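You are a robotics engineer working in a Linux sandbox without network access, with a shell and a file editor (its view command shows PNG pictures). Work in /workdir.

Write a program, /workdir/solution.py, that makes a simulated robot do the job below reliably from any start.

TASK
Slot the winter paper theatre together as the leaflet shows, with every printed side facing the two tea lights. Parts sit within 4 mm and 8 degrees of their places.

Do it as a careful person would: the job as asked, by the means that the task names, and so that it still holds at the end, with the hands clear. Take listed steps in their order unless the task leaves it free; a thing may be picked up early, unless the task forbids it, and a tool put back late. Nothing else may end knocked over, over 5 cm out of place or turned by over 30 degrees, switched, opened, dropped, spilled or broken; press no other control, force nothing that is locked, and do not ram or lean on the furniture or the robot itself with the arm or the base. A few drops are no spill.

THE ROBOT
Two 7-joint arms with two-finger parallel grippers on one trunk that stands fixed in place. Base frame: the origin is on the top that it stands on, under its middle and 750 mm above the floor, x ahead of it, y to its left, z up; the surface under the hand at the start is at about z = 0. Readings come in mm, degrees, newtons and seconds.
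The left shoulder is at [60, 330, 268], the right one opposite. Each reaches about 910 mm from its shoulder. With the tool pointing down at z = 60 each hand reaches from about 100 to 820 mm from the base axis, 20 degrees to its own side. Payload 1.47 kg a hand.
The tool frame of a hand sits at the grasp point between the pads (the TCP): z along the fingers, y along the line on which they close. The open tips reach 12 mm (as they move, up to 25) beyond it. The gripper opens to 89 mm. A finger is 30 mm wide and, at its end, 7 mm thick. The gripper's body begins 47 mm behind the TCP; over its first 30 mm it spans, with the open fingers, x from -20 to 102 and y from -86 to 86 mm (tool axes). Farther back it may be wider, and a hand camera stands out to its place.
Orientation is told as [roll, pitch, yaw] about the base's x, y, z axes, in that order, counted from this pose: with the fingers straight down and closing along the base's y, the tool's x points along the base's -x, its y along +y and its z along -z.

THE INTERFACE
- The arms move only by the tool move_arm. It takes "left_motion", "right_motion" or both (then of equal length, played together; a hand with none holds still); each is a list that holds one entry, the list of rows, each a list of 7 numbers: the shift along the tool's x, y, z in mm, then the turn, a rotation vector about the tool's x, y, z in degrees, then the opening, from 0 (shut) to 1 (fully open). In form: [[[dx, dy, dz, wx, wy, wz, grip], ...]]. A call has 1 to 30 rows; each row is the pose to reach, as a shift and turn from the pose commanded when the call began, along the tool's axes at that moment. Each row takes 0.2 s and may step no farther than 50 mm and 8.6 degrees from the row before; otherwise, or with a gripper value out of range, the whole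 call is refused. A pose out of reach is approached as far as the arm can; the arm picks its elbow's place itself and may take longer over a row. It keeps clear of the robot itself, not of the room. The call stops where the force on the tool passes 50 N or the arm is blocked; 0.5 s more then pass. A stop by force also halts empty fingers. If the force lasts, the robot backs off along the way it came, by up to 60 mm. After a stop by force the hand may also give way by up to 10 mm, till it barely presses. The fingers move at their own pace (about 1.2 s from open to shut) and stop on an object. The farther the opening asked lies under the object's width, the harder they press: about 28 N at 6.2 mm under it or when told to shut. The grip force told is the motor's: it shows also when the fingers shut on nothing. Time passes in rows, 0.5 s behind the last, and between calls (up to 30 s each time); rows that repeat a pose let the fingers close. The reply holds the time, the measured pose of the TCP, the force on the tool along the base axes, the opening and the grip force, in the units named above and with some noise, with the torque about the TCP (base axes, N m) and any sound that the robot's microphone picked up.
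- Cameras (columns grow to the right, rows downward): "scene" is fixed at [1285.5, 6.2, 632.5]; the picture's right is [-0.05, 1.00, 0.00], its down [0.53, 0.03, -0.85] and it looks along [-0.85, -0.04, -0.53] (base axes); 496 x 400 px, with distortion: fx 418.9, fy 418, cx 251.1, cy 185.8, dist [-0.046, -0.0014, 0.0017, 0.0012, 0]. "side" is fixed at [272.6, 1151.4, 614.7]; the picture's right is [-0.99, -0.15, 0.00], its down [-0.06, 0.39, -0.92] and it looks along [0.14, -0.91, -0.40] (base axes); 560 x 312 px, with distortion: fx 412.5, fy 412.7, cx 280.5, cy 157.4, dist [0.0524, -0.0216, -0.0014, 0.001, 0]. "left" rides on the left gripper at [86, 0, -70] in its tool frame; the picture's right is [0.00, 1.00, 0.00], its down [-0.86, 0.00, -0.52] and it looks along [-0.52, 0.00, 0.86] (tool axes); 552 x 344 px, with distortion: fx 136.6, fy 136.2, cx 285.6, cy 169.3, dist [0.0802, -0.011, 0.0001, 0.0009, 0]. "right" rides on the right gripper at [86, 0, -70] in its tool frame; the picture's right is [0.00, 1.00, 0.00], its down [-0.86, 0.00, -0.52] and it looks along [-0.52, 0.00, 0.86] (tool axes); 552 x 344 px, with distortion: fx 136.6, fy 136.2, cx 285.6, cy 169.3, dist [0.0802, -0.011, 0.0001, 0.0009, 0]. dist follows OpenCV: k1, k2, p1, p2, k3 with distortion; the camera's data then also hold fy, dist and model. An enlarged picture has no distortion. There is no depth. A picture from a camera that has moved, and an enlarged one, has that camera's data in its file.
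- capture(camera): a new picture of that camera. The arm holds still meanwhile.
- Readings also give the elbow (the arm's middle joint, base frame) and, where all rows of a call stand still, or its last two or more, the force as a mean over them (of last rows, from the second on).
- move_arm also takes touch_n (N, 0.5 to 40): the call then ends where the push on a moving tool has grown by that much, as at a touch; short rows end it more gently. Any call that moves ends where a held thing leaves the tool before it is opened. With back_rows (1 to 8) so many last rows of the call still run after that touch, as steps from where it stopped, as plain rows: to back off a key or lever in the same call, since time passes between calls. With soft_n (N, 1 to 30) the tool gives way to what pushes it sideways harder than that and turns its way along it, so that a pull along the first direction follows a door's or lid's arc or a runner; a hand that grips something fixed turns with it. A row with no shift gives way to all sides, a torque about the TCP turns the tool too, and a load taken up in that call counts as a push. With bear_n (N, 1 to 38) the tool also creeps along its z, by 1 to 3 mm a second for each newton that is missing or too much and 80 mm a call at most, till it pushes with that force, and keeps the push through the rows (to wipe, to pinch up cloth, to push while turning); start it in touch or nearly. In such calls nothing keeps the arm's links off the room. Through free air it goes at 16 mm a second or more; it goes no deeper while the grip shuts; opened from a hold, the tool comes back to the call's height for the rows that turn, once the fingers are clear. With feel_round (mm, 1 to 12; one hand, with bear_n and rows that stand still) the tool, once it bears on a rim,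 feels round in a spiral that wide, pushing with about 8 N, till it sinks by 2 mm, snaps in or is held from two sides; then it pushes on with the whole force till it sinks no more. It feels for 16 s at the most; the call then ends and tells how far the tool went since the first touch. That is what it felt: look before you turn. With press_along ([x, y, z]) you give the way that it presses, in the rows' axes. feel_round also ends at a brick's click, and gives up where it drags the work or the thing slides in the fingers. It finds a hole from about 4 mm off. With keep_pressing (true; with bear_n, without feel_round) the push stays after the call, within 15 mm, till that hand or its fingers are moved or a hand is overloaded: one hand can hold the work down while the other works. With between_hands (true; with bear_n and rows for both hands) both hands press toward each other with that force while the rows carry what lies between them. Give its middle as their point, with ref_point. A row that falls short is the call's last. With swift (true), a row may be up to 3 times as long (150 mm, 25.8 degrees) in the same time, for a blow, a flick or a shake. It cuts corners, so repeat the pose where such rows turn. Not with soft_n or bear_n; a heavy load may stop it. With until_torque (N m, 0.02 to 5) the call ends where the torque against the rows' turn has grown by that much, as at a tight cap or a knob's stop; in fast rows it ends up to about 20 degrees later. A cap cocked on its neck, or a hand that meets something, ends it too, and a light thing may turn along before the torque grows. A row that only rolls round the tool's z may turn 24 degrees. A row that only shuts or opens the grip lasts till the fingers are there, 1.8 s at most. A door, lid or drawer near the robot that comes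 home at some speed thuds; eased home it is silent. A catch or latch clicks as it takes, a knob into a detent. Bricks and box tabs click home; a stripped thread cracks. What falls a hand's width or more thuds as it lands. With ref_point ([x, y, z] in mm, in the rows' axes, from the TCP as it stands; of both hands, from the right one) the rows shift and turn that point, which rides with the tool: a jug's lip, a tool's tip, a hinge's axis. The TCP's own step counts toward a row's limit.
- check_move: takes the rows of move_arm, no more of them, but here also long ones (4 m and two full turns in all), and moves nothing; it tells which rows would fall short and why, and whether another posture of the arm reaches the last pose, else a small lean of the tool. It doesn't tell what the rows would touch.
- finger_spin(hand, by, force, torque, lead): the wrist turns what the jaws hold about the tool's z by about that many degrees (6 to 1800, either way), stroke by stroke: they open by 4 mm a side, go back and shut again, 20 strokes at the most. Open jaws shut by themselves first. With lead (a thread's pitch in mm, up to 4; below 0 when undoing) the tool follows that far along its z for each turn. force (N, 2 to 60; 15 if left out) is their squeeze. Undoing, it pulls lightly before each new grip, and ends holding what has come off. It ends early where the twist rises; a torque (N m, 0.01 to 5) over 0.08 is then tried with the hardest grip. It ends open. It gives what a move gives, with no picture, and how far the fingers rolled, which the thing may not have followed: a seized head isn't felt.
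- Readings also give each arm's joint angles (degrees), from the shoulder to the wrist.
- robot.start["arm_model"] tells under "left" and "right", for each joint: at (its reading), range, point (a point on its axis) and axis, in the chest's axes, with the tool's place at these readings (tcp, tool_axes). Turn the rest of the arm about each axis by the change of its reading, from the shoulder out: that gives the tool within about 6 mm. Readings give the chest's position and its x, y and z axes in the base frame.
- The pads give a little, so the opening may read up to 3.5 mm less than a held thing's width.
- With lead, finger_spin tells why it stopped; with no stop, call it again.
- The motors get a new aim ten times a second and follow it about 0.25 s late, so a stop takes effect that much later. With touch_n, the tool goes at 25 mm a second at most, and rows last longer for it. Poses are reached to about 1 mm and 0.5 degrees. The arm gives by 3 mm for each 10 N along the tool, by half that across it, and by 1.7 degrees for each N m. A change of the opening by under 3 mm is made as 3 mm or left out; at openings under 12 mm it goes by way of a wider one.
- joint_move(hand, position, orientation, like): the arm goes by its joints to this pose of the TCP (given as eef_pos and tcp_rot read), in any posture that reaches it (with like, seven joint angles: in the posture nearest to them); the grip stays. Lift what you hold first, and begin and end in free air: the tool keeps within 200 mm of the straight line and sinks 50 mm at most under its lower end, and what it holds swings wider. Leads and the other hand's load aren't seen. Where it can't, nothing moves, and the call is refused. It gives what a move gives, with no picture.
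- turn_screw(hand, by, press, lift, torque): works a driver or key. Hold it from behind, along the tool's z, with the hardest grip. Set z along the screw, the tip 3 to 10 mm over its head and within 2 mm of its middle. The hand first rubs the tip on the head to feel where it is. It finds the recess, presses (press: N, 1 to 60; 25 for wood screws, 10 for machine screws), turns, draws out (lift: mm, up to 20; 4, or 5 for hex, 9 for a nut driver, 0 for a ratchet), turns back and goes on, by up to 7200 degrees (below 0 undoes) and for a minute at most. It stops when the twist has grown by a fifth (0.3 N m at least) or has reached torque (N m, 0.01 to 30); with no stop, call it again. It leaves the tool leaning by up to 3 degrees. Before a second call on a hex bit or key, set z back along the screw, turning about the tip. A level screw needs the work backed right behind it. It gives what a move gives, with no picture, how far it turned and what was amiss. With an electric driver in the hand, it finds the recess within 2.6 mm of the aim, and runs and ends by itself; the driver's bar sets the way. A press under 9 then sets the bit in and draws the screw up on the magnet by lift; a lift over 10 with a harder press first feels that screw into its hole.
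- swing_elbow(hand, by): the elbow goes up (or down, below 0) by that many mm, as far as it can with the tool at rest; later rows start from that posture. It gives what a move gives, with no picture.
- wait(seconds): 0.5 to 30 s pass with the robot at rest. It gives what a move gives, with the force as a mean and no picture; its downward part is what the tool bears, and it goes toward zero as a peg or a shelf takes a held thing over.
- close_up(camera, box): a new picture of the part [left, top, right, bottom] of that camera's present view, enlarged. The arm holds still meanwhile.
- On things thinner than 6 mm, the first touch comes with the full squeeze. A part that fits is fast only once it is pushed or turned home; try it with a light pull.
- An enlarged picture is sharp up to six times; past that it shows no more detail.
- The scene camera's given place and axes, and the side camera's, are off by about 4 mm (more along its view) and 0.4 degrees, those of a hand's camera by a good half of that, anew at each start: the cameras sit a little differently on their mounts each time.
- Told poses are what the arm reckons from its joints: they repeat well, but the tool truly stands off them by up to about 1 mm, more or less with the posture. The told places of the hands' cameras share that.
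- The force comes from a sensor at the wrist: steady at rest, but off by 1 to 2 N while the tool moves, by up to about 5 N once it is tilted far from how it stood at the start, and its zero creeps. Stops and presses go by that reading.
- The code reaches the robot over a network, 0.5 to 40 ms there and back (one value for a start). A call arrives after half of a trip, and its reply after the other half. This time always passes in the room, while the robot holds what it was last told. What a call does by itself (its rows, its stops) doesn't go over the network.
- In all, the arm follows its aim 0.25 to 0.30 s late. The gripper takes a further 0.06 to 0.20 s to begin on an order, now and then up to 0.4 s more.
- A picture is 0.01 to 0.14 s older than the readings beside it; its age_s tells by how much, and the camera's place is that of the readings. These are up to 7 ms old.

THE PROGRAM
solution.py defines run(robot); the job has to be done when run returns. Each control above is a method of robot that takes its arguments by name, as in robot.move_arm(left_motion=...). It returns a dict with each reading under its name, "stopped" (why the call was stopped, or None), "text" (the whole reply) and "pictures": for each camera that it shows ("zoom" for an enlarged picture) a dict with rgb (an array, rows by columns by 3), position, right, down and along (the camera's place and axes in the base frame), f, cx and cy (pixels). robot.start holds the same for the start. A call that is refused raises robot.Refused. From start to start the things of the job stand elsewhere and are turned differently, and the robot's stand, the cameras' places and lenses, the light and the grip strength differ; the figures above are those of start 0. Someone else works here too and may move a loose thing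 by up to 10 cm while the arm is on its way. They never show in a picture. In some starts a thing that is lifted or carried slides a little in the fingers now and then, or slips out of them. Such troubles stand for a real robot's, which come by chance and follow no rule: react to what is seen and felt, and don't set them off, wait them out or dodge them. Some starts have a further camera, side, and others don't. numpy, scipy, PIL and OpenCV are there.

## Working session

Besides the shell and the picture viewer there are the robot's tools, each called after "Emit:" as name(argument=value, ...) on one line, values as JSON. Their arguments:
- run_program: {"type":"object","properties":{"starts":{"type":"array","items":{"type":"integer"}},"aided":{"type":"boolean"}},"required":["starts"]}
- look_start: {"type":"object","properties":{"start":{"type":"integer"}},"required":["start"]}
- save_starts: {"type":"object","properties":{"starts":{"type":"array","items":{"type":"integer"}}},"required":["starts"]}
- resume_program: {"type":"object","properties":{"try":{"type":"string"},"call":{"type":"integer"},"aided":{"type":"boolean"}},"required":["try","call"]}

Start 0 reads:
clock: 0.0
left_eef_pos: [359.2, 156.2, 314.3]
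left_tcp_rot: [0.0, 0.0, 0.0]
left_wrist_force: [0.0, 0.0, 0.0]
left_torque: [0.0, 0.0, 0.0]
left_grip_width: 88.8
left_finger_force: 0.1
left_joint angles: [57.6, -28.3, -21.6, 127.4, -10.3, 79.4, -139.7]
left_elbow: [25.0, 421.9, 548.9]
right_eef_pos: [438.0, -148.7, 257.0]
right_tcp_rot: [0.0, 0.0, 0.0]
right_wrist_force: [0.0, 0.0, 0.0]
right_torque: [0.0, 0.0, 0.0]
right_grip_width: 88.8
right_finger_force: 0.0
right_joint angles: [66.8, -13.7, -37.9, 123.4, -9.0, 67.8, -146.9]
right_elbow: [78.0, -370.1, 562.9]
chest position: [0.1, 0.1, 267.9]
chest axes: [[1.0, 0.0002, 0.0], [-0.0002, 1.0, 0.0], [0.0, 0.0, 1.0]]
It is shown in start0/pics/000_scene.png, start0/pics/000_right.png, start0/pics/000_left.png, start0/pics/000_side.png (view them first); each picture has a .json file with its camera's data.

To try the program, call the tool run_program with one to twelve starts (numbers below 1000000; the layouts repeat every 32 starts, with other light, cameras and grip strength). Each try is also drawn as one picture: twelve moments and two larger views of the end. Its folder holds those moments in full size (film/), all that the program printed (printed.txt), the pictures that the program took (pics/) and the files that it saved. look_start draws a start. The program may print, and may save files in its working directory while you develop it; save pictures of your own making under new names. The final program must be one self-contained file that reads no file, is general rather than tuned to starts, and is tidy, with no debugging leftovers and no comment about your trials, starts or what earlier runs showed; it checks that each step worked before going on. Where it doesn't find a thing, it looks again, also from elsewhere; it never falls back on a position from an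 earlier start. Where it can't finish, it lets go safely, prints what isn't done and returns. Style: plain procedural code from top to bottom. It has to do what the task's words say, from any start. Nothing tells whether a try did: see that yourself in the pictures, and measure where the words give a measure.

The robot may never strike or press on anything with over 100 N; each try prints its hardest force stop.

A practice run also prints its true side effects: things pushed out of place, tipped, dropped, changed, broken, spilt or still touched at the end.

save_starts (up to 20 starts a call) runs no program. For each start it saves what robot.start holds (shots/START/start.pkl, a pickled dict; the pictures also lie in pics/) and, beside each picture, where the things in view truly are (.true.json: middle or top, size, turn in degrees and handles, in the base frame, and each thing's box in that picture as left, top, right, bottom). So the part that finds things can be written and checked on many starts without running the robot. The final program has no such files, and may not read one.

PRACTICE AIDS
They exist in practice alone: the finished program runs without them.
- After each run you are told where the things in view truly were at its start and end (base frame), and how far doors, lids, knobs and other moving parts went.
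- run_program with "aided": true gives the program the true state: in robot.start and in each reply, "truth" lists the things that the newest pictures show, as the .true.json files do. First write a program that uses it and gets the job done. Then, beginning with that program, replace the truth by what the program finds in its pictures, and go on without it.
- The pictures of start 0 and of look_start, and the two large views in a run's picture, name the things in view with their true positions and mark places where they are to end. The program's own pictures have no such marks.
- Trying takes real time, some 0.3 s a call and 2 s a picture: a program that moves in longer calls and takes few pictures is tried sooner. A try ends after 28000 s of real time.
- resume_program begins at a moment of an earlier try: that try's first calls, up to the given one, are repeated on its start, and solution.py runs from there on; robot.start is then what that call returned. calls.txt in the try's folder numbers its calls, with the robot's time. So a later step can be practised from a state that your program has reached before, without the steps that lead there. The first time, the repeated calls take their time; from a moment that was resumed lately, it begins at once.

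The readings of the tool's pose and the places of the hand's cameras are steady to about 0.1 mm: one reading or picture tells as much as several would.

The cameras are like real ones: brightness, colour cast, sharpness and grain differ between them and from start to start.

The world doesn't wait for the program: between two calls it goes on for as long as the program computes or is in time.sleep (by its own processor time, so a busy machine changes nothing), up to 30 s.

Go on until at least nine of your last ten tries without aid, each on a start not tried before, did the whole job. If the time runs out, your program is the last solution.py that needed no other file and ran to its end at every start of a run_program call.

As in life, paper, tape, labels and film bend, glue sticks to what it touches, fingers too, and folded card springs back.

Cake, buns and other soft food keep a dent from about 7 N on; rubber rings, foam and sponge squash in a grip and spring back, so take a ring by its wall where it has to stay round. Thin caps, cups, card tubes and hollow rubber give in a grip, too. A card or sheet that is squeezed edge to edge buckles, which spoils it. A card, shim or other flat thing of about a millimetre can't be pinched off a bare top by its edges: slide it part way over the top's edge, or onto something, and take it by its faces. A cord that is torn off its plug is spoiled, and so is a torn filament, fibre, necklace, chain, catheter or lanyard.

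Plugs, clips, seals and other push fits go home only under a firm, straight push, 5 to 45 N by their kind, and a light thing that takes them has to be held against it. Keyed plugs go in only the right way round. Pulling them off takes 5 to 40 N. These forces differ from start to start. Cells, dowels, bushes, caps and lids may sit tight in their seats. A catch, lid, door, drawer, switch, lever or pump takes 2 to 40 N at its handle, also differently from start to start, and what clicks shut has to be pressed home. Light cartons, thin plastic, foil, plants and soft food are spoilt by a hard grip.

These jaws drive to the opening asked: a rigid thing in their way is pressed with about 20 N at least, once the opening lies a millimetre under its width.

```bash
cd /workdir; ls -laR . | head -60; for f in start0/pics/*.json; do echo $f; cat $f; echo; done; nproc; free -g; python3 -c "import sys, cv2, numpy, scipy; print(sys.version, cv2.__version__, numpy.__version__, scipy.__version__)"
```

```text
.:
total 16
drwxr-xr-x  4 agent agent 4096 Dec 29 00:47 .
drwxr-xr-x 22 root  root  4096 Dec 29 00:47 ..
drwxr-xr-x  2 agent agent 4096 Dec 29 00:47 pics
drwxr-xr-x  3 agent agent 4096 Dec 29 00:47 start0

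./pics:
total 8
drwxr-xr-x 2 agent agent 4096 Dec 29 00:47 .
drwxr-xr-x 4 agent agent 4096 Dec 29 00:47 ..

./start0:
total 12
drwxr-xr-x 3 agent agent 4096 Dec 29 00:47 .
drwxr-xr-x 4 agent agent 4096 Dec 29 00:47 ..
drwxr-xr-x 2 agent agent 4096 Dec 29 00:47 pics

./start0/pics:
total 1252
drwxr-xr-x 2 agent agent   4096 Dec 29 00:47 .
drwxr-xr-x 3 agent agent   4096 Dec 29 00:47 ..
-rw-r--r-- 1 agent agent    267 Jan  1  1970 000_left.json
-rw-r--r-- 1 agent agent 332857 Jan  1  1970 000_left.png
-rw-r--r-- 1 agent agent    270 Jan  1  1970 000_right.json
-rw-r--r-- 1 agent agent 285413 Jan  1  1970 000_right.png
-rw-r--r-- 1 agent agent    270 Jan  1  1970 000_scene.json
-rw-r--r-- 1 agent agent 325156 Jan  1  1970 000_scene.png
-rw-r--r-- 1 agent agent    271 Jan  1  1970 000_side.json
-rw-r--r-- 1 agent agent 306773 Jan  1  1970 000_side.png
start0/pics/000_left.json
{"position": [273.6, 156.2, 385.6], "right": [-0.0012, 1.0, 0.0007], "down": [0.8566, 0.0006, 0.516], "along": [0.516, 0.0011, -0.8566], "f": 136.6, "cx": 285.6, "cy": 169.3, "fy": 136.2, "dist": [0.0802, -0.011, 0.0001, 0.0009, 0], "model": "radial", "age_s": 0.048}
start0/pics/000_right.json
{"position": [352.2, -148.7, 326.8], "right": [-0.0005, 1.0, 0.0006], "down": [0.8568, 0.0001, 0.5158], "along": [0.5158, 0.0007, -0.8568], "f": 136.6, "cx": 285.6, "cy": 169.3, "fy": 136.2, "dist": [0.0802, -0.011, 0.0001, 0.0009, 0], "model": "radial", "age_s": 0.023}
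start0/pics/000_scene.json
{"position": [1285.5, 6.2, 632.5], "right": [-0.0502, 0.9987, 0.0], "down": [0.531, 0.0267, -0.8469], "along": [-0.8459, -0.0425, -0.5317], "f": 418.9, "cx": 251.1, "cy": 185.8, "fy": 418.0, "dist": [-0.046, -0.0014, 0.0017, 0.0012, 0], "model": "radial", "age_s": 0.04}
start0/pics/000_side.json
{"position": [272.6, 1151.4, 614.7], "right": [-0.9887, -0.15, 0.0], "down": [-0.0595, 0.392, -0.918], "along": [0.1377, -0.9076, -0.3965], "f": 412.5, "cx": 280.5, "cy": 157.4, "fy": 412.7, "dist": [0.0524, -0.0216, -0.0014, 0.001, 0], "model": "radial", "age_s": 0.042}
2
               total        used        free      shared  buff/cache   available
Mem:               3           0           3           0           0           3
Swap:              0           0           0
3.13.15 (main, Aug  5 2026, 12:25:43) [GCC 15.3.0] 4.12.0 2.3.5 1.16.1
```

View /workdir/start0/pics/000_scene.png

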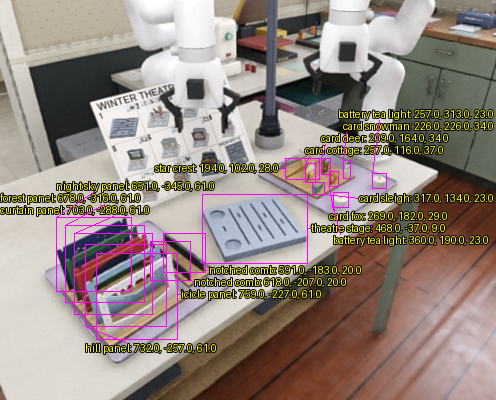

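View /workdir/start0/pics/000_right.png

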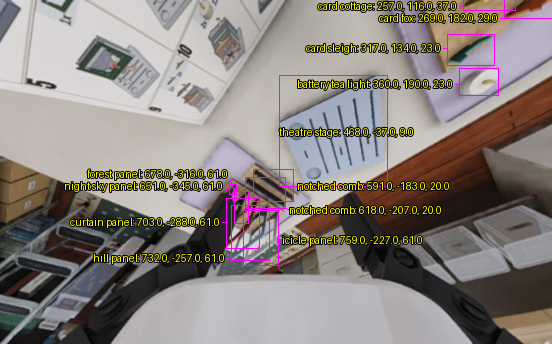

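View /workdir/start0/pics/000_left.png

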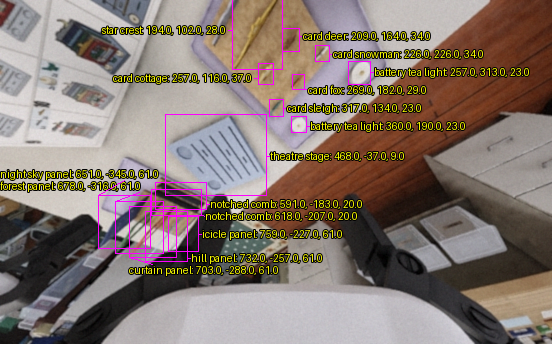

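View /workdir/start0/pics/000_side.png

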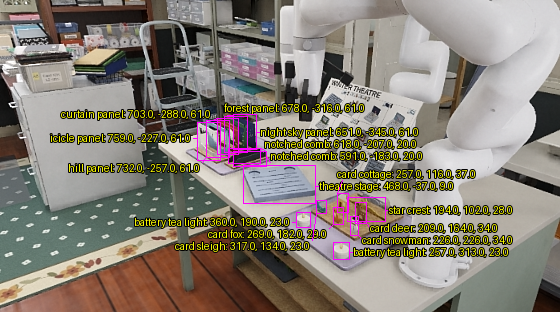

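```bash
cd /workdir; cat > solution.py <<'EOF'
import numpy as np
from PIL import Image
def run(robot):
    print({k:(v if k not in('pictures','arm_model') else '...') for k,v in robot.start.items()})
    print(robot.start['arm_model'])
    for box in ([80,75,260,215],[85,80,175,150],[160,80,250,150],[95,140,185,210],[165,135,255,205],[190,185,320,275],[40,200,220,360],[265,140,400,220]):
        r=robot.close_up(camera='scene',box=box)
        p=r['pictures']['zoom']
        print(p['rgb'].shape,{k:v for k,v in p.items() if k!='rgb'})
    print(r['text'])
EOF
```

```text
(no output)
```

Emit:
run_program(starts=[0], aided=true)

```text
start 0: the program ran to its end; ended at 0 s after 8 calls; force stops 0; side effects: none; picture: runs/001_start0/film.png
truly, at the start (base frame, mm): theatre stage middle [468.0, -37.0, 9.0], turned 24.0 degrees; curtain panel middle [703.0, -288.0, 61.0], turned 138.0 degrees; icicle panel middle [759.0, -227.0, 61.0], turned 138.0 degrees; forest panel middle [678.0, -316.0, 61.0], turned 138.0 degrees; hill panel middle [732.0, -257.0, 61.0], turned 138.0 degrees; night sky panel middle [651.0, -345.0, 61.0], turned 138.0 degrees; card cottage middle [257.0, 116.0, 37.0], turned 135.0 degrees; card deer middle [209.0, 164.0, 34.0], turned 135.0 degrees; card fox middle [269.0, 182.0, 29.0], turned 135.0 degrees; card snowman middle [226.0, 226.0, 34.0], turned 135.0 degrees; card sleigh middle [317.0, 134.0, 23.0], turned 135.0 degrees; notched comb middle [618.0, -207.0, 20.0], turned -132.0 degrees; battery tea light middle [360.0, 190.0, 23.0], turned 135.0 degrees; notched comb middle [591.0, -183.0, 20.0], turned -132.0 degrees; battery tea light middle [257.0, 313.0, 23.0], turned -90.0 degrees; star crest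 middle [194.0, 102.0, 28.0], turned 135.0 degrees
truly, at the end (base frame, mm): theatre stage middle [468.0, -37.0, 9.0], turned 24.0 degrees; curtain panel middle [703.0, -288.0, 61.0], turned 138.0 degrees; icicle panel middle [759.0, -227.0, 61.0], turned 138.0 degrees; forest panel middle [678.0, -316.0, 61.0], turned 138.0 degrees; hill panel middle [732.0, -257.0, 61.0], turned 138.0 degrees; night sky panel middle [651.0, -345.0, 61.0], turned 138.0 degrees; card cottage middle [257.0, 116.0, 37.0], turned 135.0 degrees; card deer middle [209.0, 164.0, 34.0], turned 135.0 degrees; card fox middle [269.0, 182.0, 29.0], turned 135.0 degrees; card snowman middle [226.0, 226.0, 34.0], turned 135.0 degrees; card sleigh middle [317.0, 134.0, 23.0], turned 135.0 degrees; notched comb middle [618.0, -207.0, 20.0], turned -132.0 degrees; battery tea light middle [360.0, 190.0, 23.0], turned 135.0 degrees; notched comb middle [591.0, -183.0, 20.0], turned -132.0 degrees; battery tea light middle [257.0, 313.0, 23.0], turned -90.0 degrees; star crest middle [194.0, 102.0, 28.0], turned 135.0 degrees
.7], [78.1, -369.5, 294.5], [374.5, -190.7, 235.7], [374.5, -190.7, 235.7], [438.1, -149.1, 138.6]], 'axis': [[0.0, 0.0, 1.0], [-0.9189, 0.3944, 0.0], [-0.0935, -0.2177, 0.9715], [-0.4898, 0.8596, 0.1455], [0.7751, 0.5058, -0.3787], [-0.5462, 0.8376, 0.0007], [-0.0005, 0.0005, -1.0]], 'slides': [False, False, False, False, False, False, False], 'tcp': [438.1, -149.0, -11.2], 'tool_axes': [[-1.0, 0.0002, 0.0005], [0.0002, 1.0, 0.0005], [-0.0005, 0.0005, -1.0]]}}
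(394, 496, 3) {'position': array([1285.5,    6.2,  632.5]), 'right': array([-0.0502,  0.9987,  0.    ]), 'down': array([ 0.531 ,  0.0267, -0.8469]), 'along': array([-0.8459, -0.0425, -0.5317]), 'f': 1139.4, 'cx': 471.7, 'cy': 310.2, 'age_s': 0.037}
(394, 496, 3) {'position': array([1285.5,    6.2,  632.5]), 'right': array([-0.0502,  0.9987,  0.    ]), 'down': array([ 0.531 ,  0.0267, -0.8469]), 'along': array([-0.8459, -0.0425, -0.5317]), 'f': 2259.9, 'cx': 907.7, 'cy': 584.1, 'age_s': 0.047}
(394, 496, 3) {'position': array([1285.5,    6.2,  632.5]), 'right': array([-0.0502,  0.9987,  0.    ]), 'down': array([ 0.531 ,  0.0267, -0.8469]), 'along': array([-0.8459, -0.0425, -0.5317]), 'f': 2291.2, 'cx': 501.8, 'cy': 587.3, 'age_s': 0.047}
(394, 496, 3) {'position': array([1285.5,    6.2,  632.5]), 'right': array([-0.0502,  0.9987,  0.    ]), 'down': array([ 0.531 ,  0.0267, -0.8469]), 'along': array([-0.8459, -0.0425, -0.5317]), 'f': 2275.5, 'cx': 855.5, 'cy': 257.0, 'age_s': 0.033}
(394, 496, 3) {'position': array([1285.5,    6.2,  632.5]), 'right': array([-0.0502,  0.9987,  0.    ]), 'down': array([ 0.531 ,  0.0267, -0.8469]), 'along': array([-0.8459, -0.0425, -0.5317]), 'f': 2300.4, 'cx': 474.8, 'cy': 284.5, 'age_s': 0.043}
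(394, 496, 3) {'position': array([1285.5,    6.2,  632.5]), 'right': array([-0.0502,  0.9987,  0.    ]), 'down': array([ 0.531 ,  0.0267, -0.8469]), 'along': array([-0.8459, -0.0425, -0.5317]), 'f': 1595.3, 'cx': 233.2, 'cy': 28.0, 'age_s': 0.02}
(394, 496, 3) {'position': array([1285.5,    6.2,  632.5]), 'right': array([-0.0502,  0.9987,  0.    ]), 'down': array([ 0.531 ,  0.0267, -0.8469]), 'along': array([-0.8459, -0.0425, -0.5317]), 'f': 1009.5, 'cx': 545.3, 'cy': -34.4, 'age_s': 0.04}
(394, 496, 3) {'position': array([1285.5,    6.2,  632.5]), 'right': array([-0.0502,  0.9987,  0.    ]), 'down': array([ 0.531 ,  0.0267, -0.8469]), 'along': array([-0.8459, -0.0425, -0.5317]), 'f': 1530.0, 'cx': -50.9, 'cy': 218.8, 'age_s': 0.04}
3.65 times; it has an f, cx and cy of its own
```

Emit:
save_starts(starts=[0,1,2,3,4,5,6,7,8,9,10,11,12,13,14,15])

```text
shots/0: start.pkl, pics/000_scene.true.json, pics/000_right.true.json, pics/000_left.true.json, pics/000_side.true.json
shots/1: start.pkl, pics/000_scene.true.json, pics/000_right.true.json, pics/000_left.true.json, pics/000_side.true.json
shots/2: start.pkl, pics/000_scene.true.json, pics/000_right.true.json, pics/000_left.true.json, pics/000_side.true.json
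shots/3: start.pkl, pics/000_scene.true.json, pics/000_right.true.json, pics/000_left.true.json, pics/000_side.true.json
shots/4: start.pkl, pics/000_scene.true.json, pics/000_right.true.json, pics/000_left.true.json, pics/000_side.true.json
shots/5: start.pkl, pics/000_scene.true.json, pics/000_right.true.json, pics/000_left.true.json, pics/000_side.true.json
shots/6: start.pkl, pics/000_scene.true.json, pics/000_right.true.json, pics/000_left.true.json, pics/000_side.true.json
shots/7: start.pkl, pics/000_scene.true.json, pics/000_right.true.json, pics/000_left.true.json, pics/000_side.true.json
shots/8: start.pkl, pics/000_scene.true.json, pics/000_right.true.json, pics/000_left.true.json, pics/000_side.true.json
shots/9: start.pkl, pics/000_scene.true.json, pics/000_right.true.json, pics/000_left.true.json, pics/000_side.true.json
shots/10: start.pkl, pics/000_scene.true.json, pics/000_right.true.json, pics/000_left.true.json, pics/000_side.true.json
shots/11: start.pkl, pics/000_scene.true.json, pics/000_right.true.json, pics/000_left.true.json, pics/000_side.true.json
shots/12: start.pkl, pics/000_scene.true.json, pics/000_right.true.json, pics/000_left.true.json, pics/000_side.true.json
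shots/13: start.pkl, pics/000_scene.true.json, pics/000_right.true.json, pics/000_left.true.json, pics/000_side.true.json
shots/14: start.pkl, pics/000_scene.true.json, pics/000_right.true.json, pics/000_left.true.json, pics/000_side.true.json
shots/15: start.pkl, pics/000_scene.true.json, pics/000_right.true.json, pics/000_left.true.json, pics/000_side.true.json
```

```bash
cd /workdir; ls -R runs/001_start0 | head -60; cat runs/001_start0/printed.txt | head -c 9000; echo; cat shots/0/pics/000_scene.true.json
```

```text
runs/001_start0:
calls.txt
film
film.png
pics
printed.txt
solution.py

runs/001_start0/film:
00_0s.png
01_0s.png
02_0s.png
03_0s.png
04_0s.png
05_0s.png
06_0s.png
07_0s.png
08_0s.png
09_0s.png
10_0s.png
11_0s.png

runs/001_start0/pics:
000_left.json
000_left.png
000_right.json
000_right.png
000_scene.json
000_scene.png
000_side.json
000_side.png
001_zoom.json
001_zoom.png
002_zoom.json
002_zoom.png
003_zoom.json
003_zoom.png
004_zoom.json
004_zoom.png
005_zoom.json
005_zoom.png
006_zoom.json
006_zoom.png
007_zoom.json
007_zoom.png
008_zoom.json
008_zoom.png
{'stopped': None, 'text': 'clock: 0.0\nleft_eef_pos: [359.2, 156.2, 314.3]\nleft_tcp_rot: [0.0, 0.0, 0.0]\nleft_wrist_force: [0.0, 0.0, 0.0]\nleft_torque: [0.0, 0.0, 0.0]\nleft_grip_width: 88.8\nleft_finger_force: 0.1\nleft_joint angles: [57.6, -28.3, -21.6, 127.4, -10.3, 79.4, -139.7]\nleft_elbow: [25.0, 421.9, 548.9]\nright_eef_pos: [438.0, -148.7, 257.0]\nright_tcp_rot: [0.0, 0.0, 0.0]\nright_wrist_force: [0.0, 0.0, 0.0]\nright_torque: [0.0, 0.0, 0.0]\nright_grip_width: 88.8\nright_finger_force: 0.0\nright_joint angles: [66.8, -13.7, -37.9, 123.4, -9.0, 67.8, -146.9]\nright_elbow: [78.0, -370.1, 562.9]\nchest position: [0.1, 0.1, 267.9]\nchest axes: [[1.0, 0.0002, 0.0], [-0.0002, 1.0, 0.0], [0.0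, 0.0, 1.0]]', 'clock': 0.0, 'left_eef_pos': [359.2, 156.2, 314.3], 'left_tcp_rot': [0.0, 0.0, 0.0], 'left_wrist_force': [0.0, 0.0, 0.0], 'left_torque': [0.0, 0.0, 0.0], 'left_grip_width': 88.8, 'left_finger_force': 0.1, 'left_joint angles': [57.6, -28.3, -21.6, 127.4, -10.3, 79.4, -139.7], 'left_elbow': [25.0, 421.9, 548.9], 'right_eef_pos': [438.0, -148.7, 257.0], 'right_tcp_rot': [0.0, 0.0, 0.0], 'right_wrist_force': [0.0, 0.0, 0.0], 'right_torque': [0.0, 0.0, 0.0], 'right_grip_width': 88.8, 'right_finger_force': 0.0, 'right_joint angles': [66.8, -13.7, -37.9, 123.4, -9.0, 67.8, -146.9], 'right_elbow': [78.0, -370.1, 562.9], 'chest position': [0.1, 0.1, 267.9], 'chest axes': [[1.0, 0.0002, 0.0], [-0.0002, 1.0, 0.0], [0.0, 0.0, 1.0]], 'truth': [{'name': 'theatre stage', 'centre': [468.0, -37.0, 9.0], 'size': [190.0, 200.0, 18.0], 'yaw': 24.0, 'tilt': 0, 'foot_top_z': [0.0, 18.0]}, {'name': 'curtain panel', 'centre': [703.0, -288.0, 61.0], 'size': [150.0, 3.0, 112.0], 'yaw': 138.0, 'tilt': 3, 'foot_top_z': [5.0, 117.0]}, {'name': 'icicle panel', 'centre': [759.0, -227.0, 61.0], 'size': [150.0, 3.0, 112.0], 'yaw': 138.0, 'tilt': 0, 'foot_top_z': [5.0, 117.0]}, {'name': 'forest panel', 'centre': [678.0, -316.0, 61.0], 'size': [150.0, 3.0, 112.0], 'yaw': 138.0, 'tilt': 0, 'foot_top_z': [5.0, 117.0]}, {'name': 'hill panel', 'centre': [732.0, -257.0, 61.0], 'size': [150.0, 3.0, 112.0], 'yaw': 138.0, 'tilt': 0, 'foot_top_z': [5.0, 117.0]}, {'name': 'night sky panel', 'centre': [651.0, -345.0, 61.0], 'size': [150.0, 3.0, 112.0], 'yaw': 138.0, 'tilt': 0, 'foot_top_z': [5.0, 117.0]}, {'name': 'card cottage', 'centre': [257.0, 116.0, 37.0], 'size': [42.0, 3.0, 64.0], 'yaw': 135.0, 'tilt': 0, 'foot_top_z': [5.0, 69.0]}, {'name': 'card deer', 'centre': [209.0, 164.0, 34.0], 'size':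 [38.0, 3.0, 58.0], 'yaw': 135.0, 'tilt': 0, 'foot_top_z': [5.0, 63.0]}, {'name': 'card fox', 'centre': [269.0, 182.0, 29.0], 'size': [33.0, 3.0, 48.0], 'yaw': 135.0, 'tilt': 0, 'foot_top_z': [5.0, 53.0]}, {'name': 'card snowman', 'centre': [226.0, 226.0, 34.0], 'size': [24.0, 3.0, 57.0], 'yaw': 135.0, 'tilt': 0, 'foot_top_z': [5.0, 62.0]}, {'name': 'card sleigh', 'centre': [317.0, 134.0, 23.0], 'size': [42.0, 3.0, 35.0], 'yaw': 135.0, 'tilt': 0, 'foot_top_z': [5.0, 40.0]}, {'name': 'notched comb', 'centre': [618.0, -207.0, 20.0], 'size': [140.0, 3.0, 30.0], 'yaw': -132.0, 'tilt': 0, 'foot_top_z': [5.0, 35.0]}, {'name': 'battery tea light', 'centre': [360.0, 190.0, 23.0], 'size': [37.0, 37.0, 35.0], 'yaw': 135.0, 'tilt': 0, 'foot_top_z': [5.0, 40.0]}, {'name': 'notched comb', 'centre': [591.0, -183.0, 20.0], 'size': [140.0, 3.0, 30.0], 'yaw': -132.0, 'tilt': 0, 'foot_top_z': [5.0, 35.0]}, {'name': 'battery tea light', 'centre': [257.0, 313.0, 23.0], 'size': [37.0, 37.0, 35.0], 'yaw': -90.0, 'tilt': 0, 'foot_top_z': [5.0, 40.0]}, {'name': 'star crest', 'centre': [194.0, 102.0, 28.0], 'size': [146.0, 3.0, 45.0], 'yaw': 135.0, 'tilt': 0, 'foot_top_z': [5.0, 50.0]}], 'pictures': '...', 'arm_model': '...'}
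{'left': {'at': [57.63, -28.33, -21.63, 127.38, -10.25, 79.42, -139.68], 'range': [[-175.0, 175.0], [-116.0, 118.0], [-175.0, 175.0], [-3.0, 181.0], [-175.0, 175.0], [-95.0, 178.0], [-175.0, 175.0]], 'point': [[60.0, 330.0, 0.0], [60.0, 330.0, 0.0], [-14.4, 447.4, 257.9], [24.9, 421.5, 281.1], [301.3, 205.2, 293.1], [301.3, 205.2, 293.1], [359.2, 156.1, 196.1]], 'axis': [[0.0, 0.0, -1.0], [0.8446, 0.5354, 0.0], [0.2541, -0.4008, -0.8802], [0.6115, 0.7717, -0.1749], [-0.7497, 0.6357, 0.1838], [0.6467, 0.7627, 0.0001], [0.0, -0.0001, 1.0]], 'slides': [False, False, False, False, False, False, False], 'tcp': [359.2, 156.1, 46.3], 'tool_axes': [[-1.0, -0.0005, 0.0], [-0.0005, 1.0, 0.0001], [0.0, 0.0001, -1.0]]}, 'right': {'at': [66.77, -13.71, -37.89, 123.4, -9.0, 67.76, -146.88], 'range': [[-175.0, 175.0], [-116.0, 118.0], [-175.0, 175.0], [-3.0, 181.0], [-175.0, 175.0], [-95.0, 178.0], [-175.0, 175.0]], 'point': [[60.0, -330.0, 0.0], [60.0, -330.0, 0.0], [32.6, -393.8, 284.7], [78.1, -369.5, 294.5], [374.5, -190.7, 235.7], [374.5, -190.7, 235.7], [438.1, -149.1, 138.6]], 'axis': [[0.0, 0.0, 1.0], [-0.9189, 0.3944, 0.0], [-0.0935, -0.2177, 0.9715], [-0.4898, 0.8596, 0.1455], [0.7751, 0.5058, -0.3787], [-0.5462, 0.8376, 0.0007], [-0.0005, 0.0005, -1.0]], 'slides': [False, False, False, False, False, False, False], 'tcp': [438.1, -149.0, -11.2], 'tool_axes': [[-1.0, 0.0002, 0.0005], [0.0002, 1.0, 0.0005], [-0.0005, 0.0005, -1.0]]}}
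(394, 496, 3) {'position': array([1285.5,    6.2,  632.5]), 'right': array([-0.0502,  0.9987,  0.    ]), 'down': array([ 0.531 ,  0.0267, -0.8469]), 'along': array([-0.8459, -0.0425, -0.5317]), 'f': 1139.4, 'cx': 471.7, 'cy': 310.2, 'age_s': 0.037}
(394, 496, 3) {'position': array([1285.5,    6.2,  632.5]), 'right': array([-0.0502,  0.9987,  0.    ]), 'down': array([ 0.531 ,  0.0267, -0.8469]), 'along': array([-0.8459, -0.0425, -0.5317]), 'f': 2259.9, 'cx': 907.7, 'cy': 584.1, 'age_s': 0.047}
(394, 496, 3) {'position': array([1285.5,    6.2,  632.5]), 'right': array([-0.0502,  0.9987,  0.    ]), 'down': array([ 0.531 ,  0.0267, -0.8469]), 'along': array([-0.8459, -0.0425, -0.5317]), 'f': 2291.2, 'cx': 501.8, 'cy': 587.3, 'age_s': 0.047}
(394, 496, 3) {'position': array([1285.5,    6.2,  632.5]), 'right': array([-0.0502,  0.9987,  0.    ]), 'down': array([ 0.531 ,  0.0267, -0.8469]), 'along': array([-0.8459, -0.0425, -0.5317]), 'f': 2275.5, 'cx': 855.5, 'cy': 257.0, 'age_s': 0.033}
(394, 496, 3) {'position': array([1285.5,    6.2,  632.5]), 'right': array([-0.0502,  0.9987,  0.    ]), 'down': array([ 0.531 ,  0.0267, -0.8469]), 'along': array([-0.8459, -0.0425, -0.5317]), 'f': 2300.4, 'cx': 474.8, 'cy': 284.5, 'age_s': 0.043}
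(394, 496, 3) {'position': array([1285.5,    6.2,  632.5]), 'right': array([-0.0502,  0.9987,  0.    ]), 'down': array([ 0.531 ,  0.0267, -0.8469]), 'along': array([-0.8459, -0.0425, -0.5317]), 'f': 1595.3, 'cx': 233.2, 'cy': 28.0, 'age_s': 0.02}
(394, 496, 3) {'position': array([1285.5,    6.2,  632.5]), 'right': array([-0.0502,  0.9987,  0.    ]), 'down': array([ 0.531 ,  0.0267, -0.8469]), 'along': array([-0.8459, -0.0425, -0.5317]), 'f': 1009.5, 'cx': 545.3, 'cy': -34.4, 'age_s': 0.04}
(394, 496, 3) {'position': array([1285.5,    6.2,  632.5]), 'right': array([-0.0502,  0.9987,  0.    ]), 'down': array([ 0.531 ,  0.0267, -0.8469]), 'along': array([-0.8459, -0.0425, -0.5317]), 'f': 1530.0, 'cx': -50.9, 'cy': 218.8, 'age_s': 0.04}
3.65 times; it has an f, cx and cy of its own

{"time_s": 0.0, "things": [{"name": "theatre stage", "centre": [468.0, -37.0, 9.0], "size": [190.0, 200.0, 18.0], "yaw": 24.0, "tilt": 0, "foot_top_z": [0.0, 18.0], "box": [202, 194, 307, 263]}, {"name": "curtain panel", "centre": [703.0, -288.0, 61.0], "size": [150.0, 3.0, 112.0], "yaw": 138.0, "tilt": 3, "foot_top_z": [5.0, 117.0], "box": [74, 233, 152, 314]}, {"name": "icicle panel", "centre": [759.0, -227.0, 61.0], "size": [150.0, 3.0, 112.0], "yaw": 138.0, "tilt": 0, "foot_top_z": [5.0, 117.0], "box": [96, 253, 177, 339]}, {"name": "forest panel", "centre": [678.0, -316.0, 61.0], "size": [150.0, 3.0, 112.0], "yaw": 138.0, "tilt": 0, "foot_top_z": [5.0, 117.0], "box": [65, 225, 144, 302]}, {"name": "hill panel", "centre": [732.0, -257.0, 61.0], "size": [150.0, 3.0, 112.0], "yaw": 138.0, "tilt": 0, "foot_top_z": [5.0, 117.0], "box": [85, 244, 166, 326]}, {"name": "night sky panel", "centre": [651.0, -345.0, 61.0], "size": [150.0, 3.0, 112.0], "yaw": 138.0, "tilt": 0, "foot_top_z": [5.0, 117.0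], "box": [56, 217, 131, 291]}, {"name": "card cottage", "centre": [257.0, 116.0, 37.0], "size": [42.0, 3.0, 64.0], "yaw": 135.0, "tilt": 0, "foot_top_z": [5.0, 69.0], "box": [305, 163, 315, 182]}, {"name": "card deer", "centre": [209.0, 164.0, 34.0], "size": [38.0, 3.0, 58.0], "yaw": 135.0, "tilt": 0, "foot_top_z": [5.0, 63.0], "box": [321, 158, 330, 174]}, {"name": "card fox", "centre": [269.0, 182.0, 29.0], "size": [33.0, 3.0, 48.0], "yaw": 135.0, "tilt": 0, "foot_top_z": [5.0, 53.0], "box": [329, 171, 338, 186]}, {"name": "card snowman", "centre": [226.0, 226.0, 34.0], "size": [24.0, 3.0, 57.0], "yaw": 135.0, "tilt": 0, "foot_top_z": [5.0, 62.0], "box": [343, 160, 350, 178]}, {"name": "card sleigh", "centre": [317.0, 134.0, 23.0], "size": [42.0, 3.0, 35.0], "yaw": 135.0, "tilt": 0, "foot_top_z": [5.0, 40.0], "box": [312, 182, 324, 194]}, {"name": "notched comb", "centre": [618.0, -207.0, 20.0], "size": [140.0, 3.0, 30.0], "yaw": -132.0, "tilt": 0, "foot_top_z": [5.0, 35.0], "box": [150, 241, 190, 280]}, {"name": "battery tea light", "centre": [360.0, 190.0, 23.0], "size": [37.0, 37.0, 35.0], "yaw": 135.0, "tilt": 0, "foot_top_z": [5.0, 40.0], "box": [333, 192, 348, 207]}, {"name": "notched comb", "centre": [591.0, -183.0, 20.0], "size": [140.0, 3.0, 30.0], "yaw": -132.0, "tilt": 0, "foot_top_z": [5.0, 35.0], "box": [163, 233, 205, 272]}, {"name": "battery tea light", "centre": [257.0, 313.0, 23.0], "size": [37.0, 37.0, 35.0], "yaw": -90.0, "tilt": 0, "foot_top_z": [5.0, 40.0], "box": [372, 173, 386, 188]}, {"name": "star crest", "centre": [194.0, 102.0, 28.0], "size": [146.0, 3.0, 45.0], "yaw": 135.0, "tilt": 0, "foot_top_z": [5.0, 50.0], "box": [285, 158, 319, 179]}]}
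```

```bash
cd /workdir; mkdir -p v; cat > mont.py <<'EOF'
import sys, cv2, numpy as np
# usage: mont.py out cols scale files...
out=sys.argv[1]; cols=int(sys.argv[2]); sc=float(sys.argv[3]); fs=sys.argv[4:]
ims=[cv2.imread(f) for f in fs]
ims=[cv2.resize(i,None,fx=sc,fy=sc,interpolation=cv2.INTER_CUBIC if sc>1 else cv2.INTER_AREA) for i in ims]
h=max(i.shape[0] for i in ims); w=max(i.shape[1] for i in ims)
rows=(len(ims)+cols-1)//cols
M=np.zeros((rows*h,cols*w,3),np.uint8)
for k,i in enumerate(ims):
    r,c=divmod(k,cols); M[r*h:r*h+i.shape[0],c*w:c*w+i.shape[1]]=i
    cv2.putText(M,'/'.join(fs[k].split('/')[-3::2])[-28:],(c*w+3,r*h+12),0,0.4,(0,255,255),1)
cv2.imwrite(out,M)
EOF
P=runs/001_start0/pics
python3 mont.py v/a.png 2 1.6 $P/002_zoom.png $P/003_zoom.png $P/004_zoom.png $P/005_zoom.png
python3 mont.py v/b.png 2 1.6 $P/001_zoom.png $P/006_zoom.png $P/007_zoom.png $P/008_zoom.png
```

```text
(no output)
```

View /workdir/v/a.png

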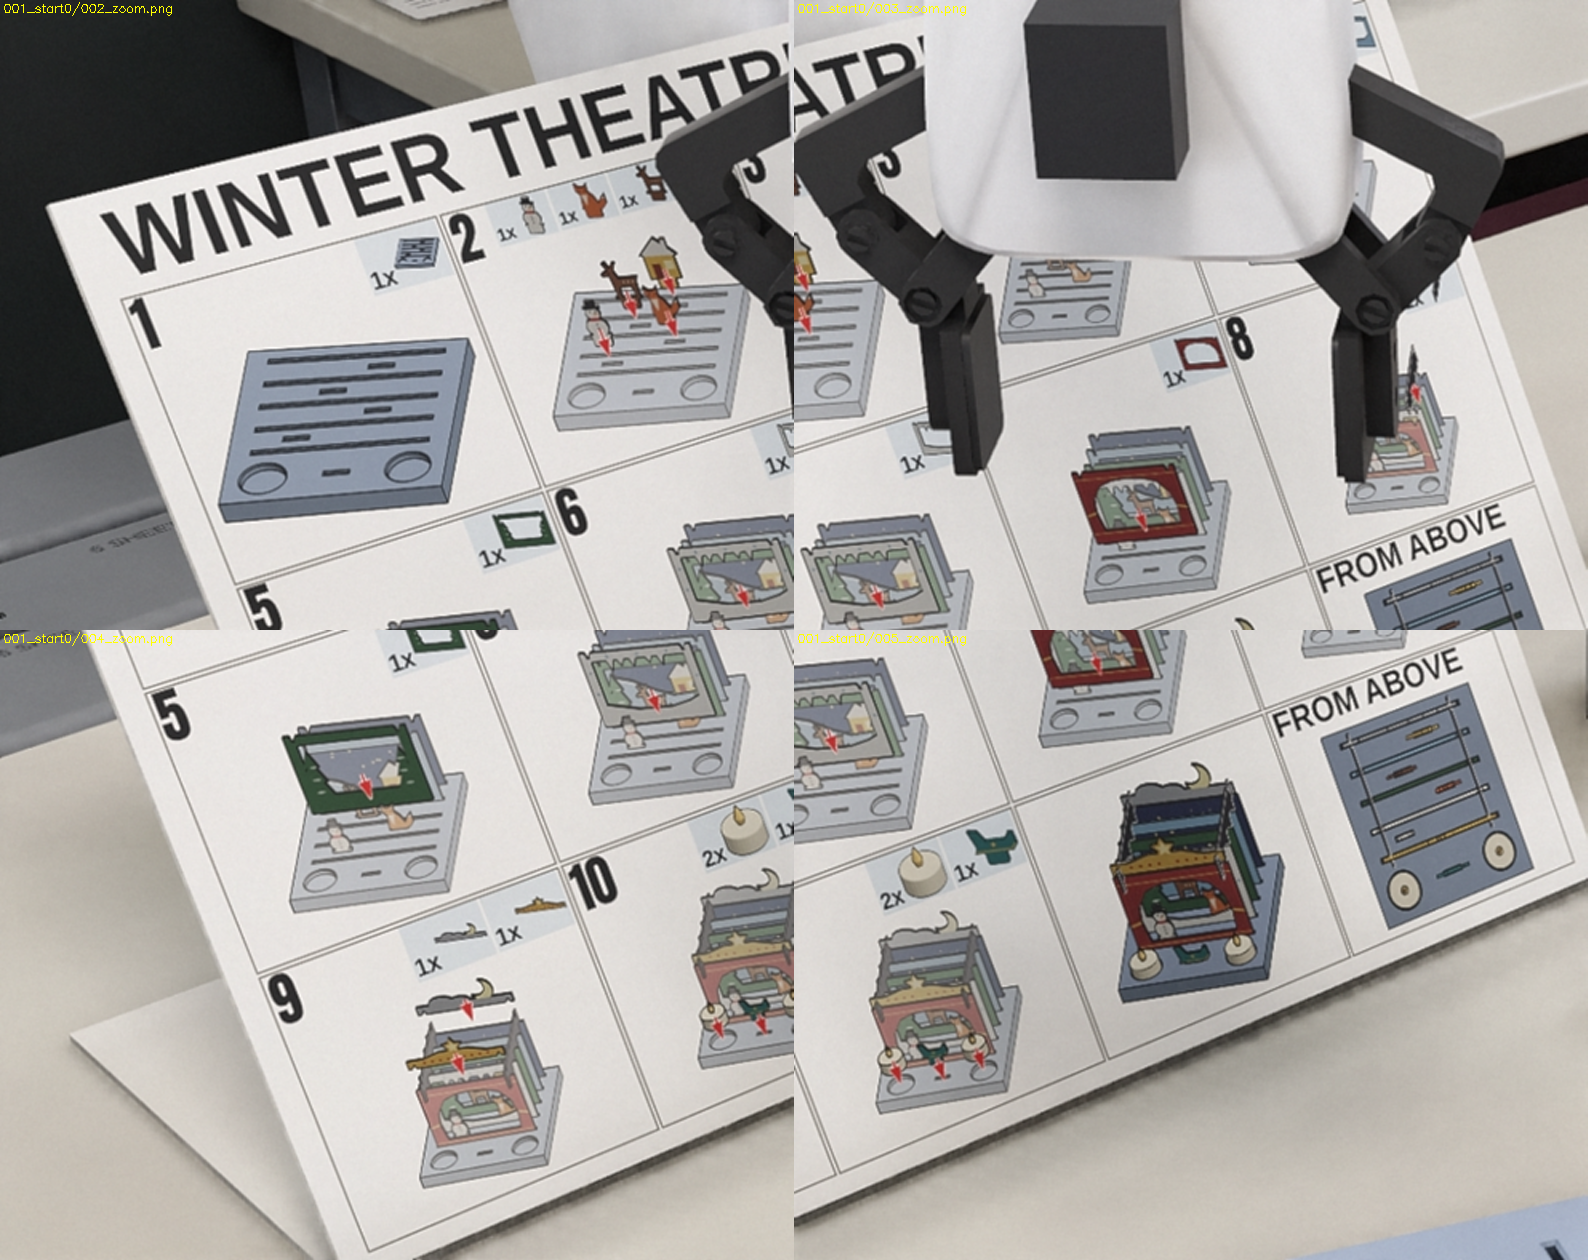

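View /workdir/v/b.png

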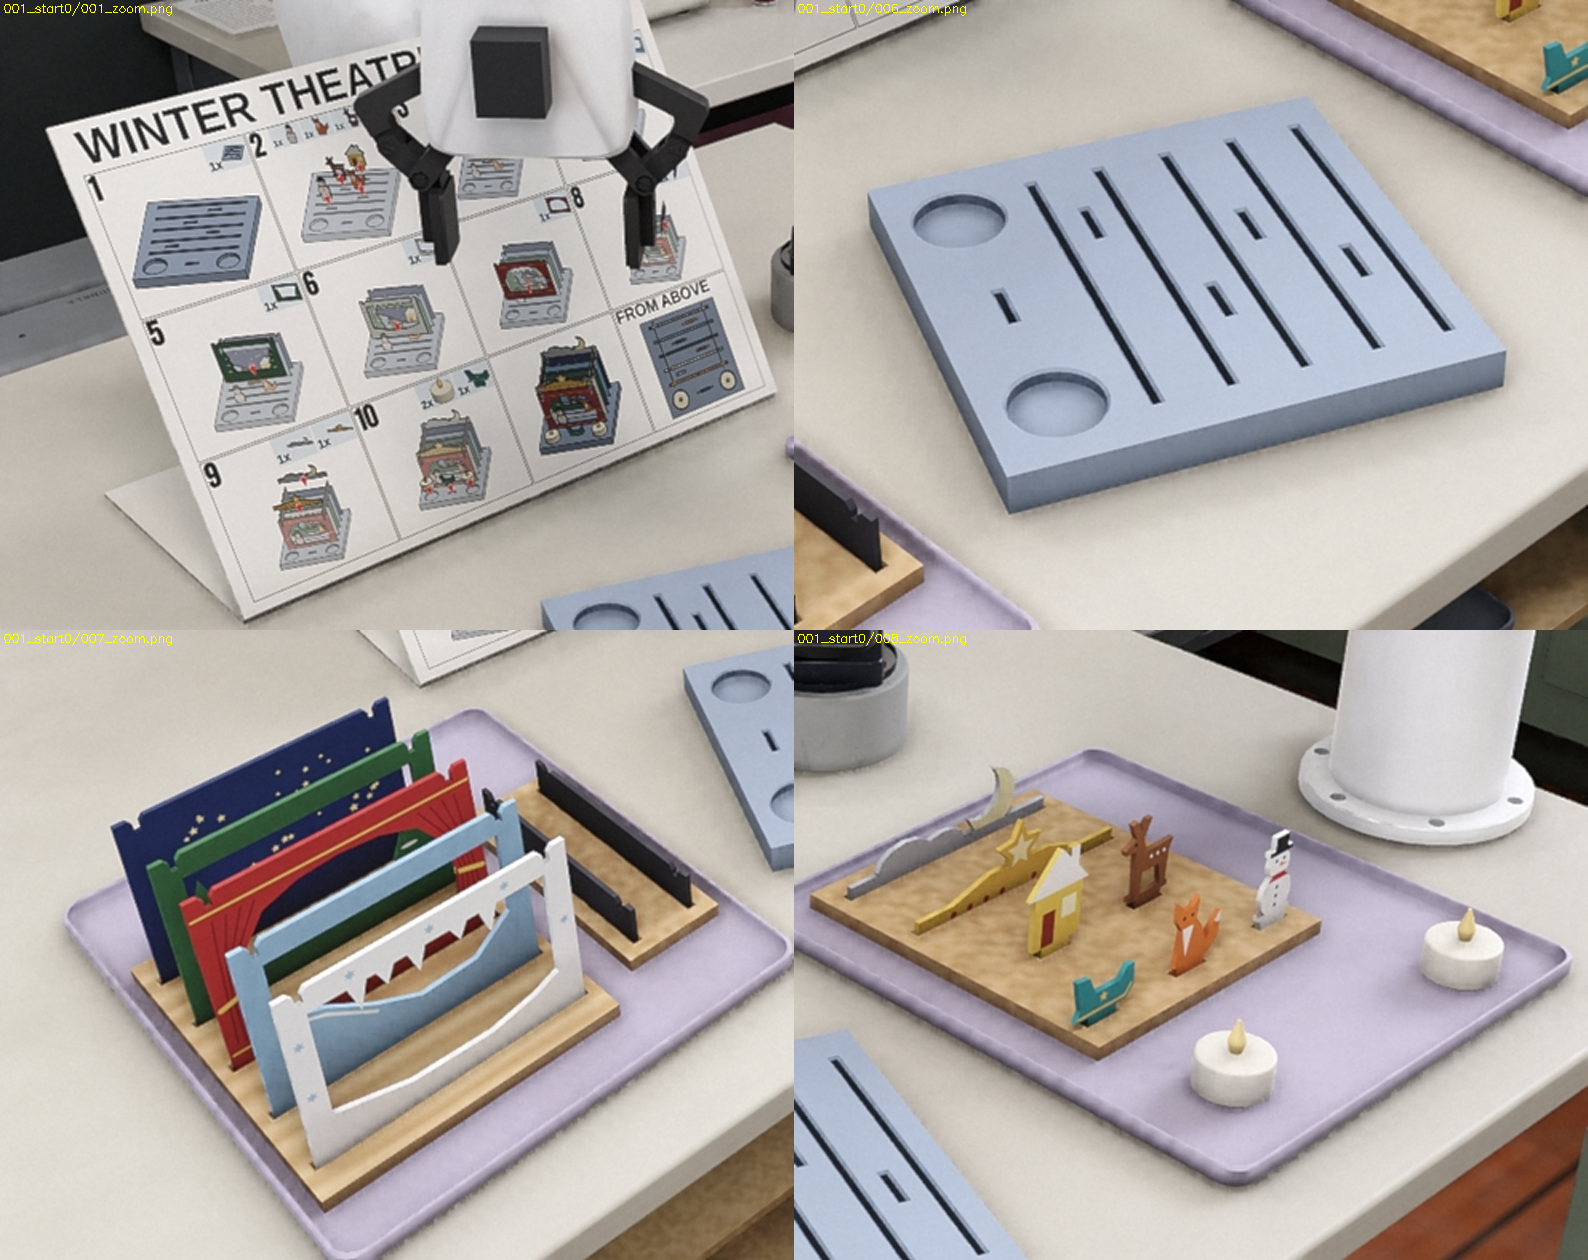

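Emit:
save_starts(starts=[16,17,18,19])

```text
shots/16: start.pkl, pics/000_scene.true.json, pics/000_right.true.json, pics/000_left.true.json, pics/000_side.true.json
shots/17: start.pkl, pics/000_scene.true.json, pics/000_right.true.json, pics/000_left.true.json, pics/000_side.true.json
shots/18: start.pkl, pics/000_scene.true.json, pics/000_right.true.json, pics/000_left.true.json, pics/000_side.true.json
shots/19: start.pkl, pics/000_scene.true.json, pics/000_right.true.json, pics/000_left.true.json, pics/000_side.true.json
```

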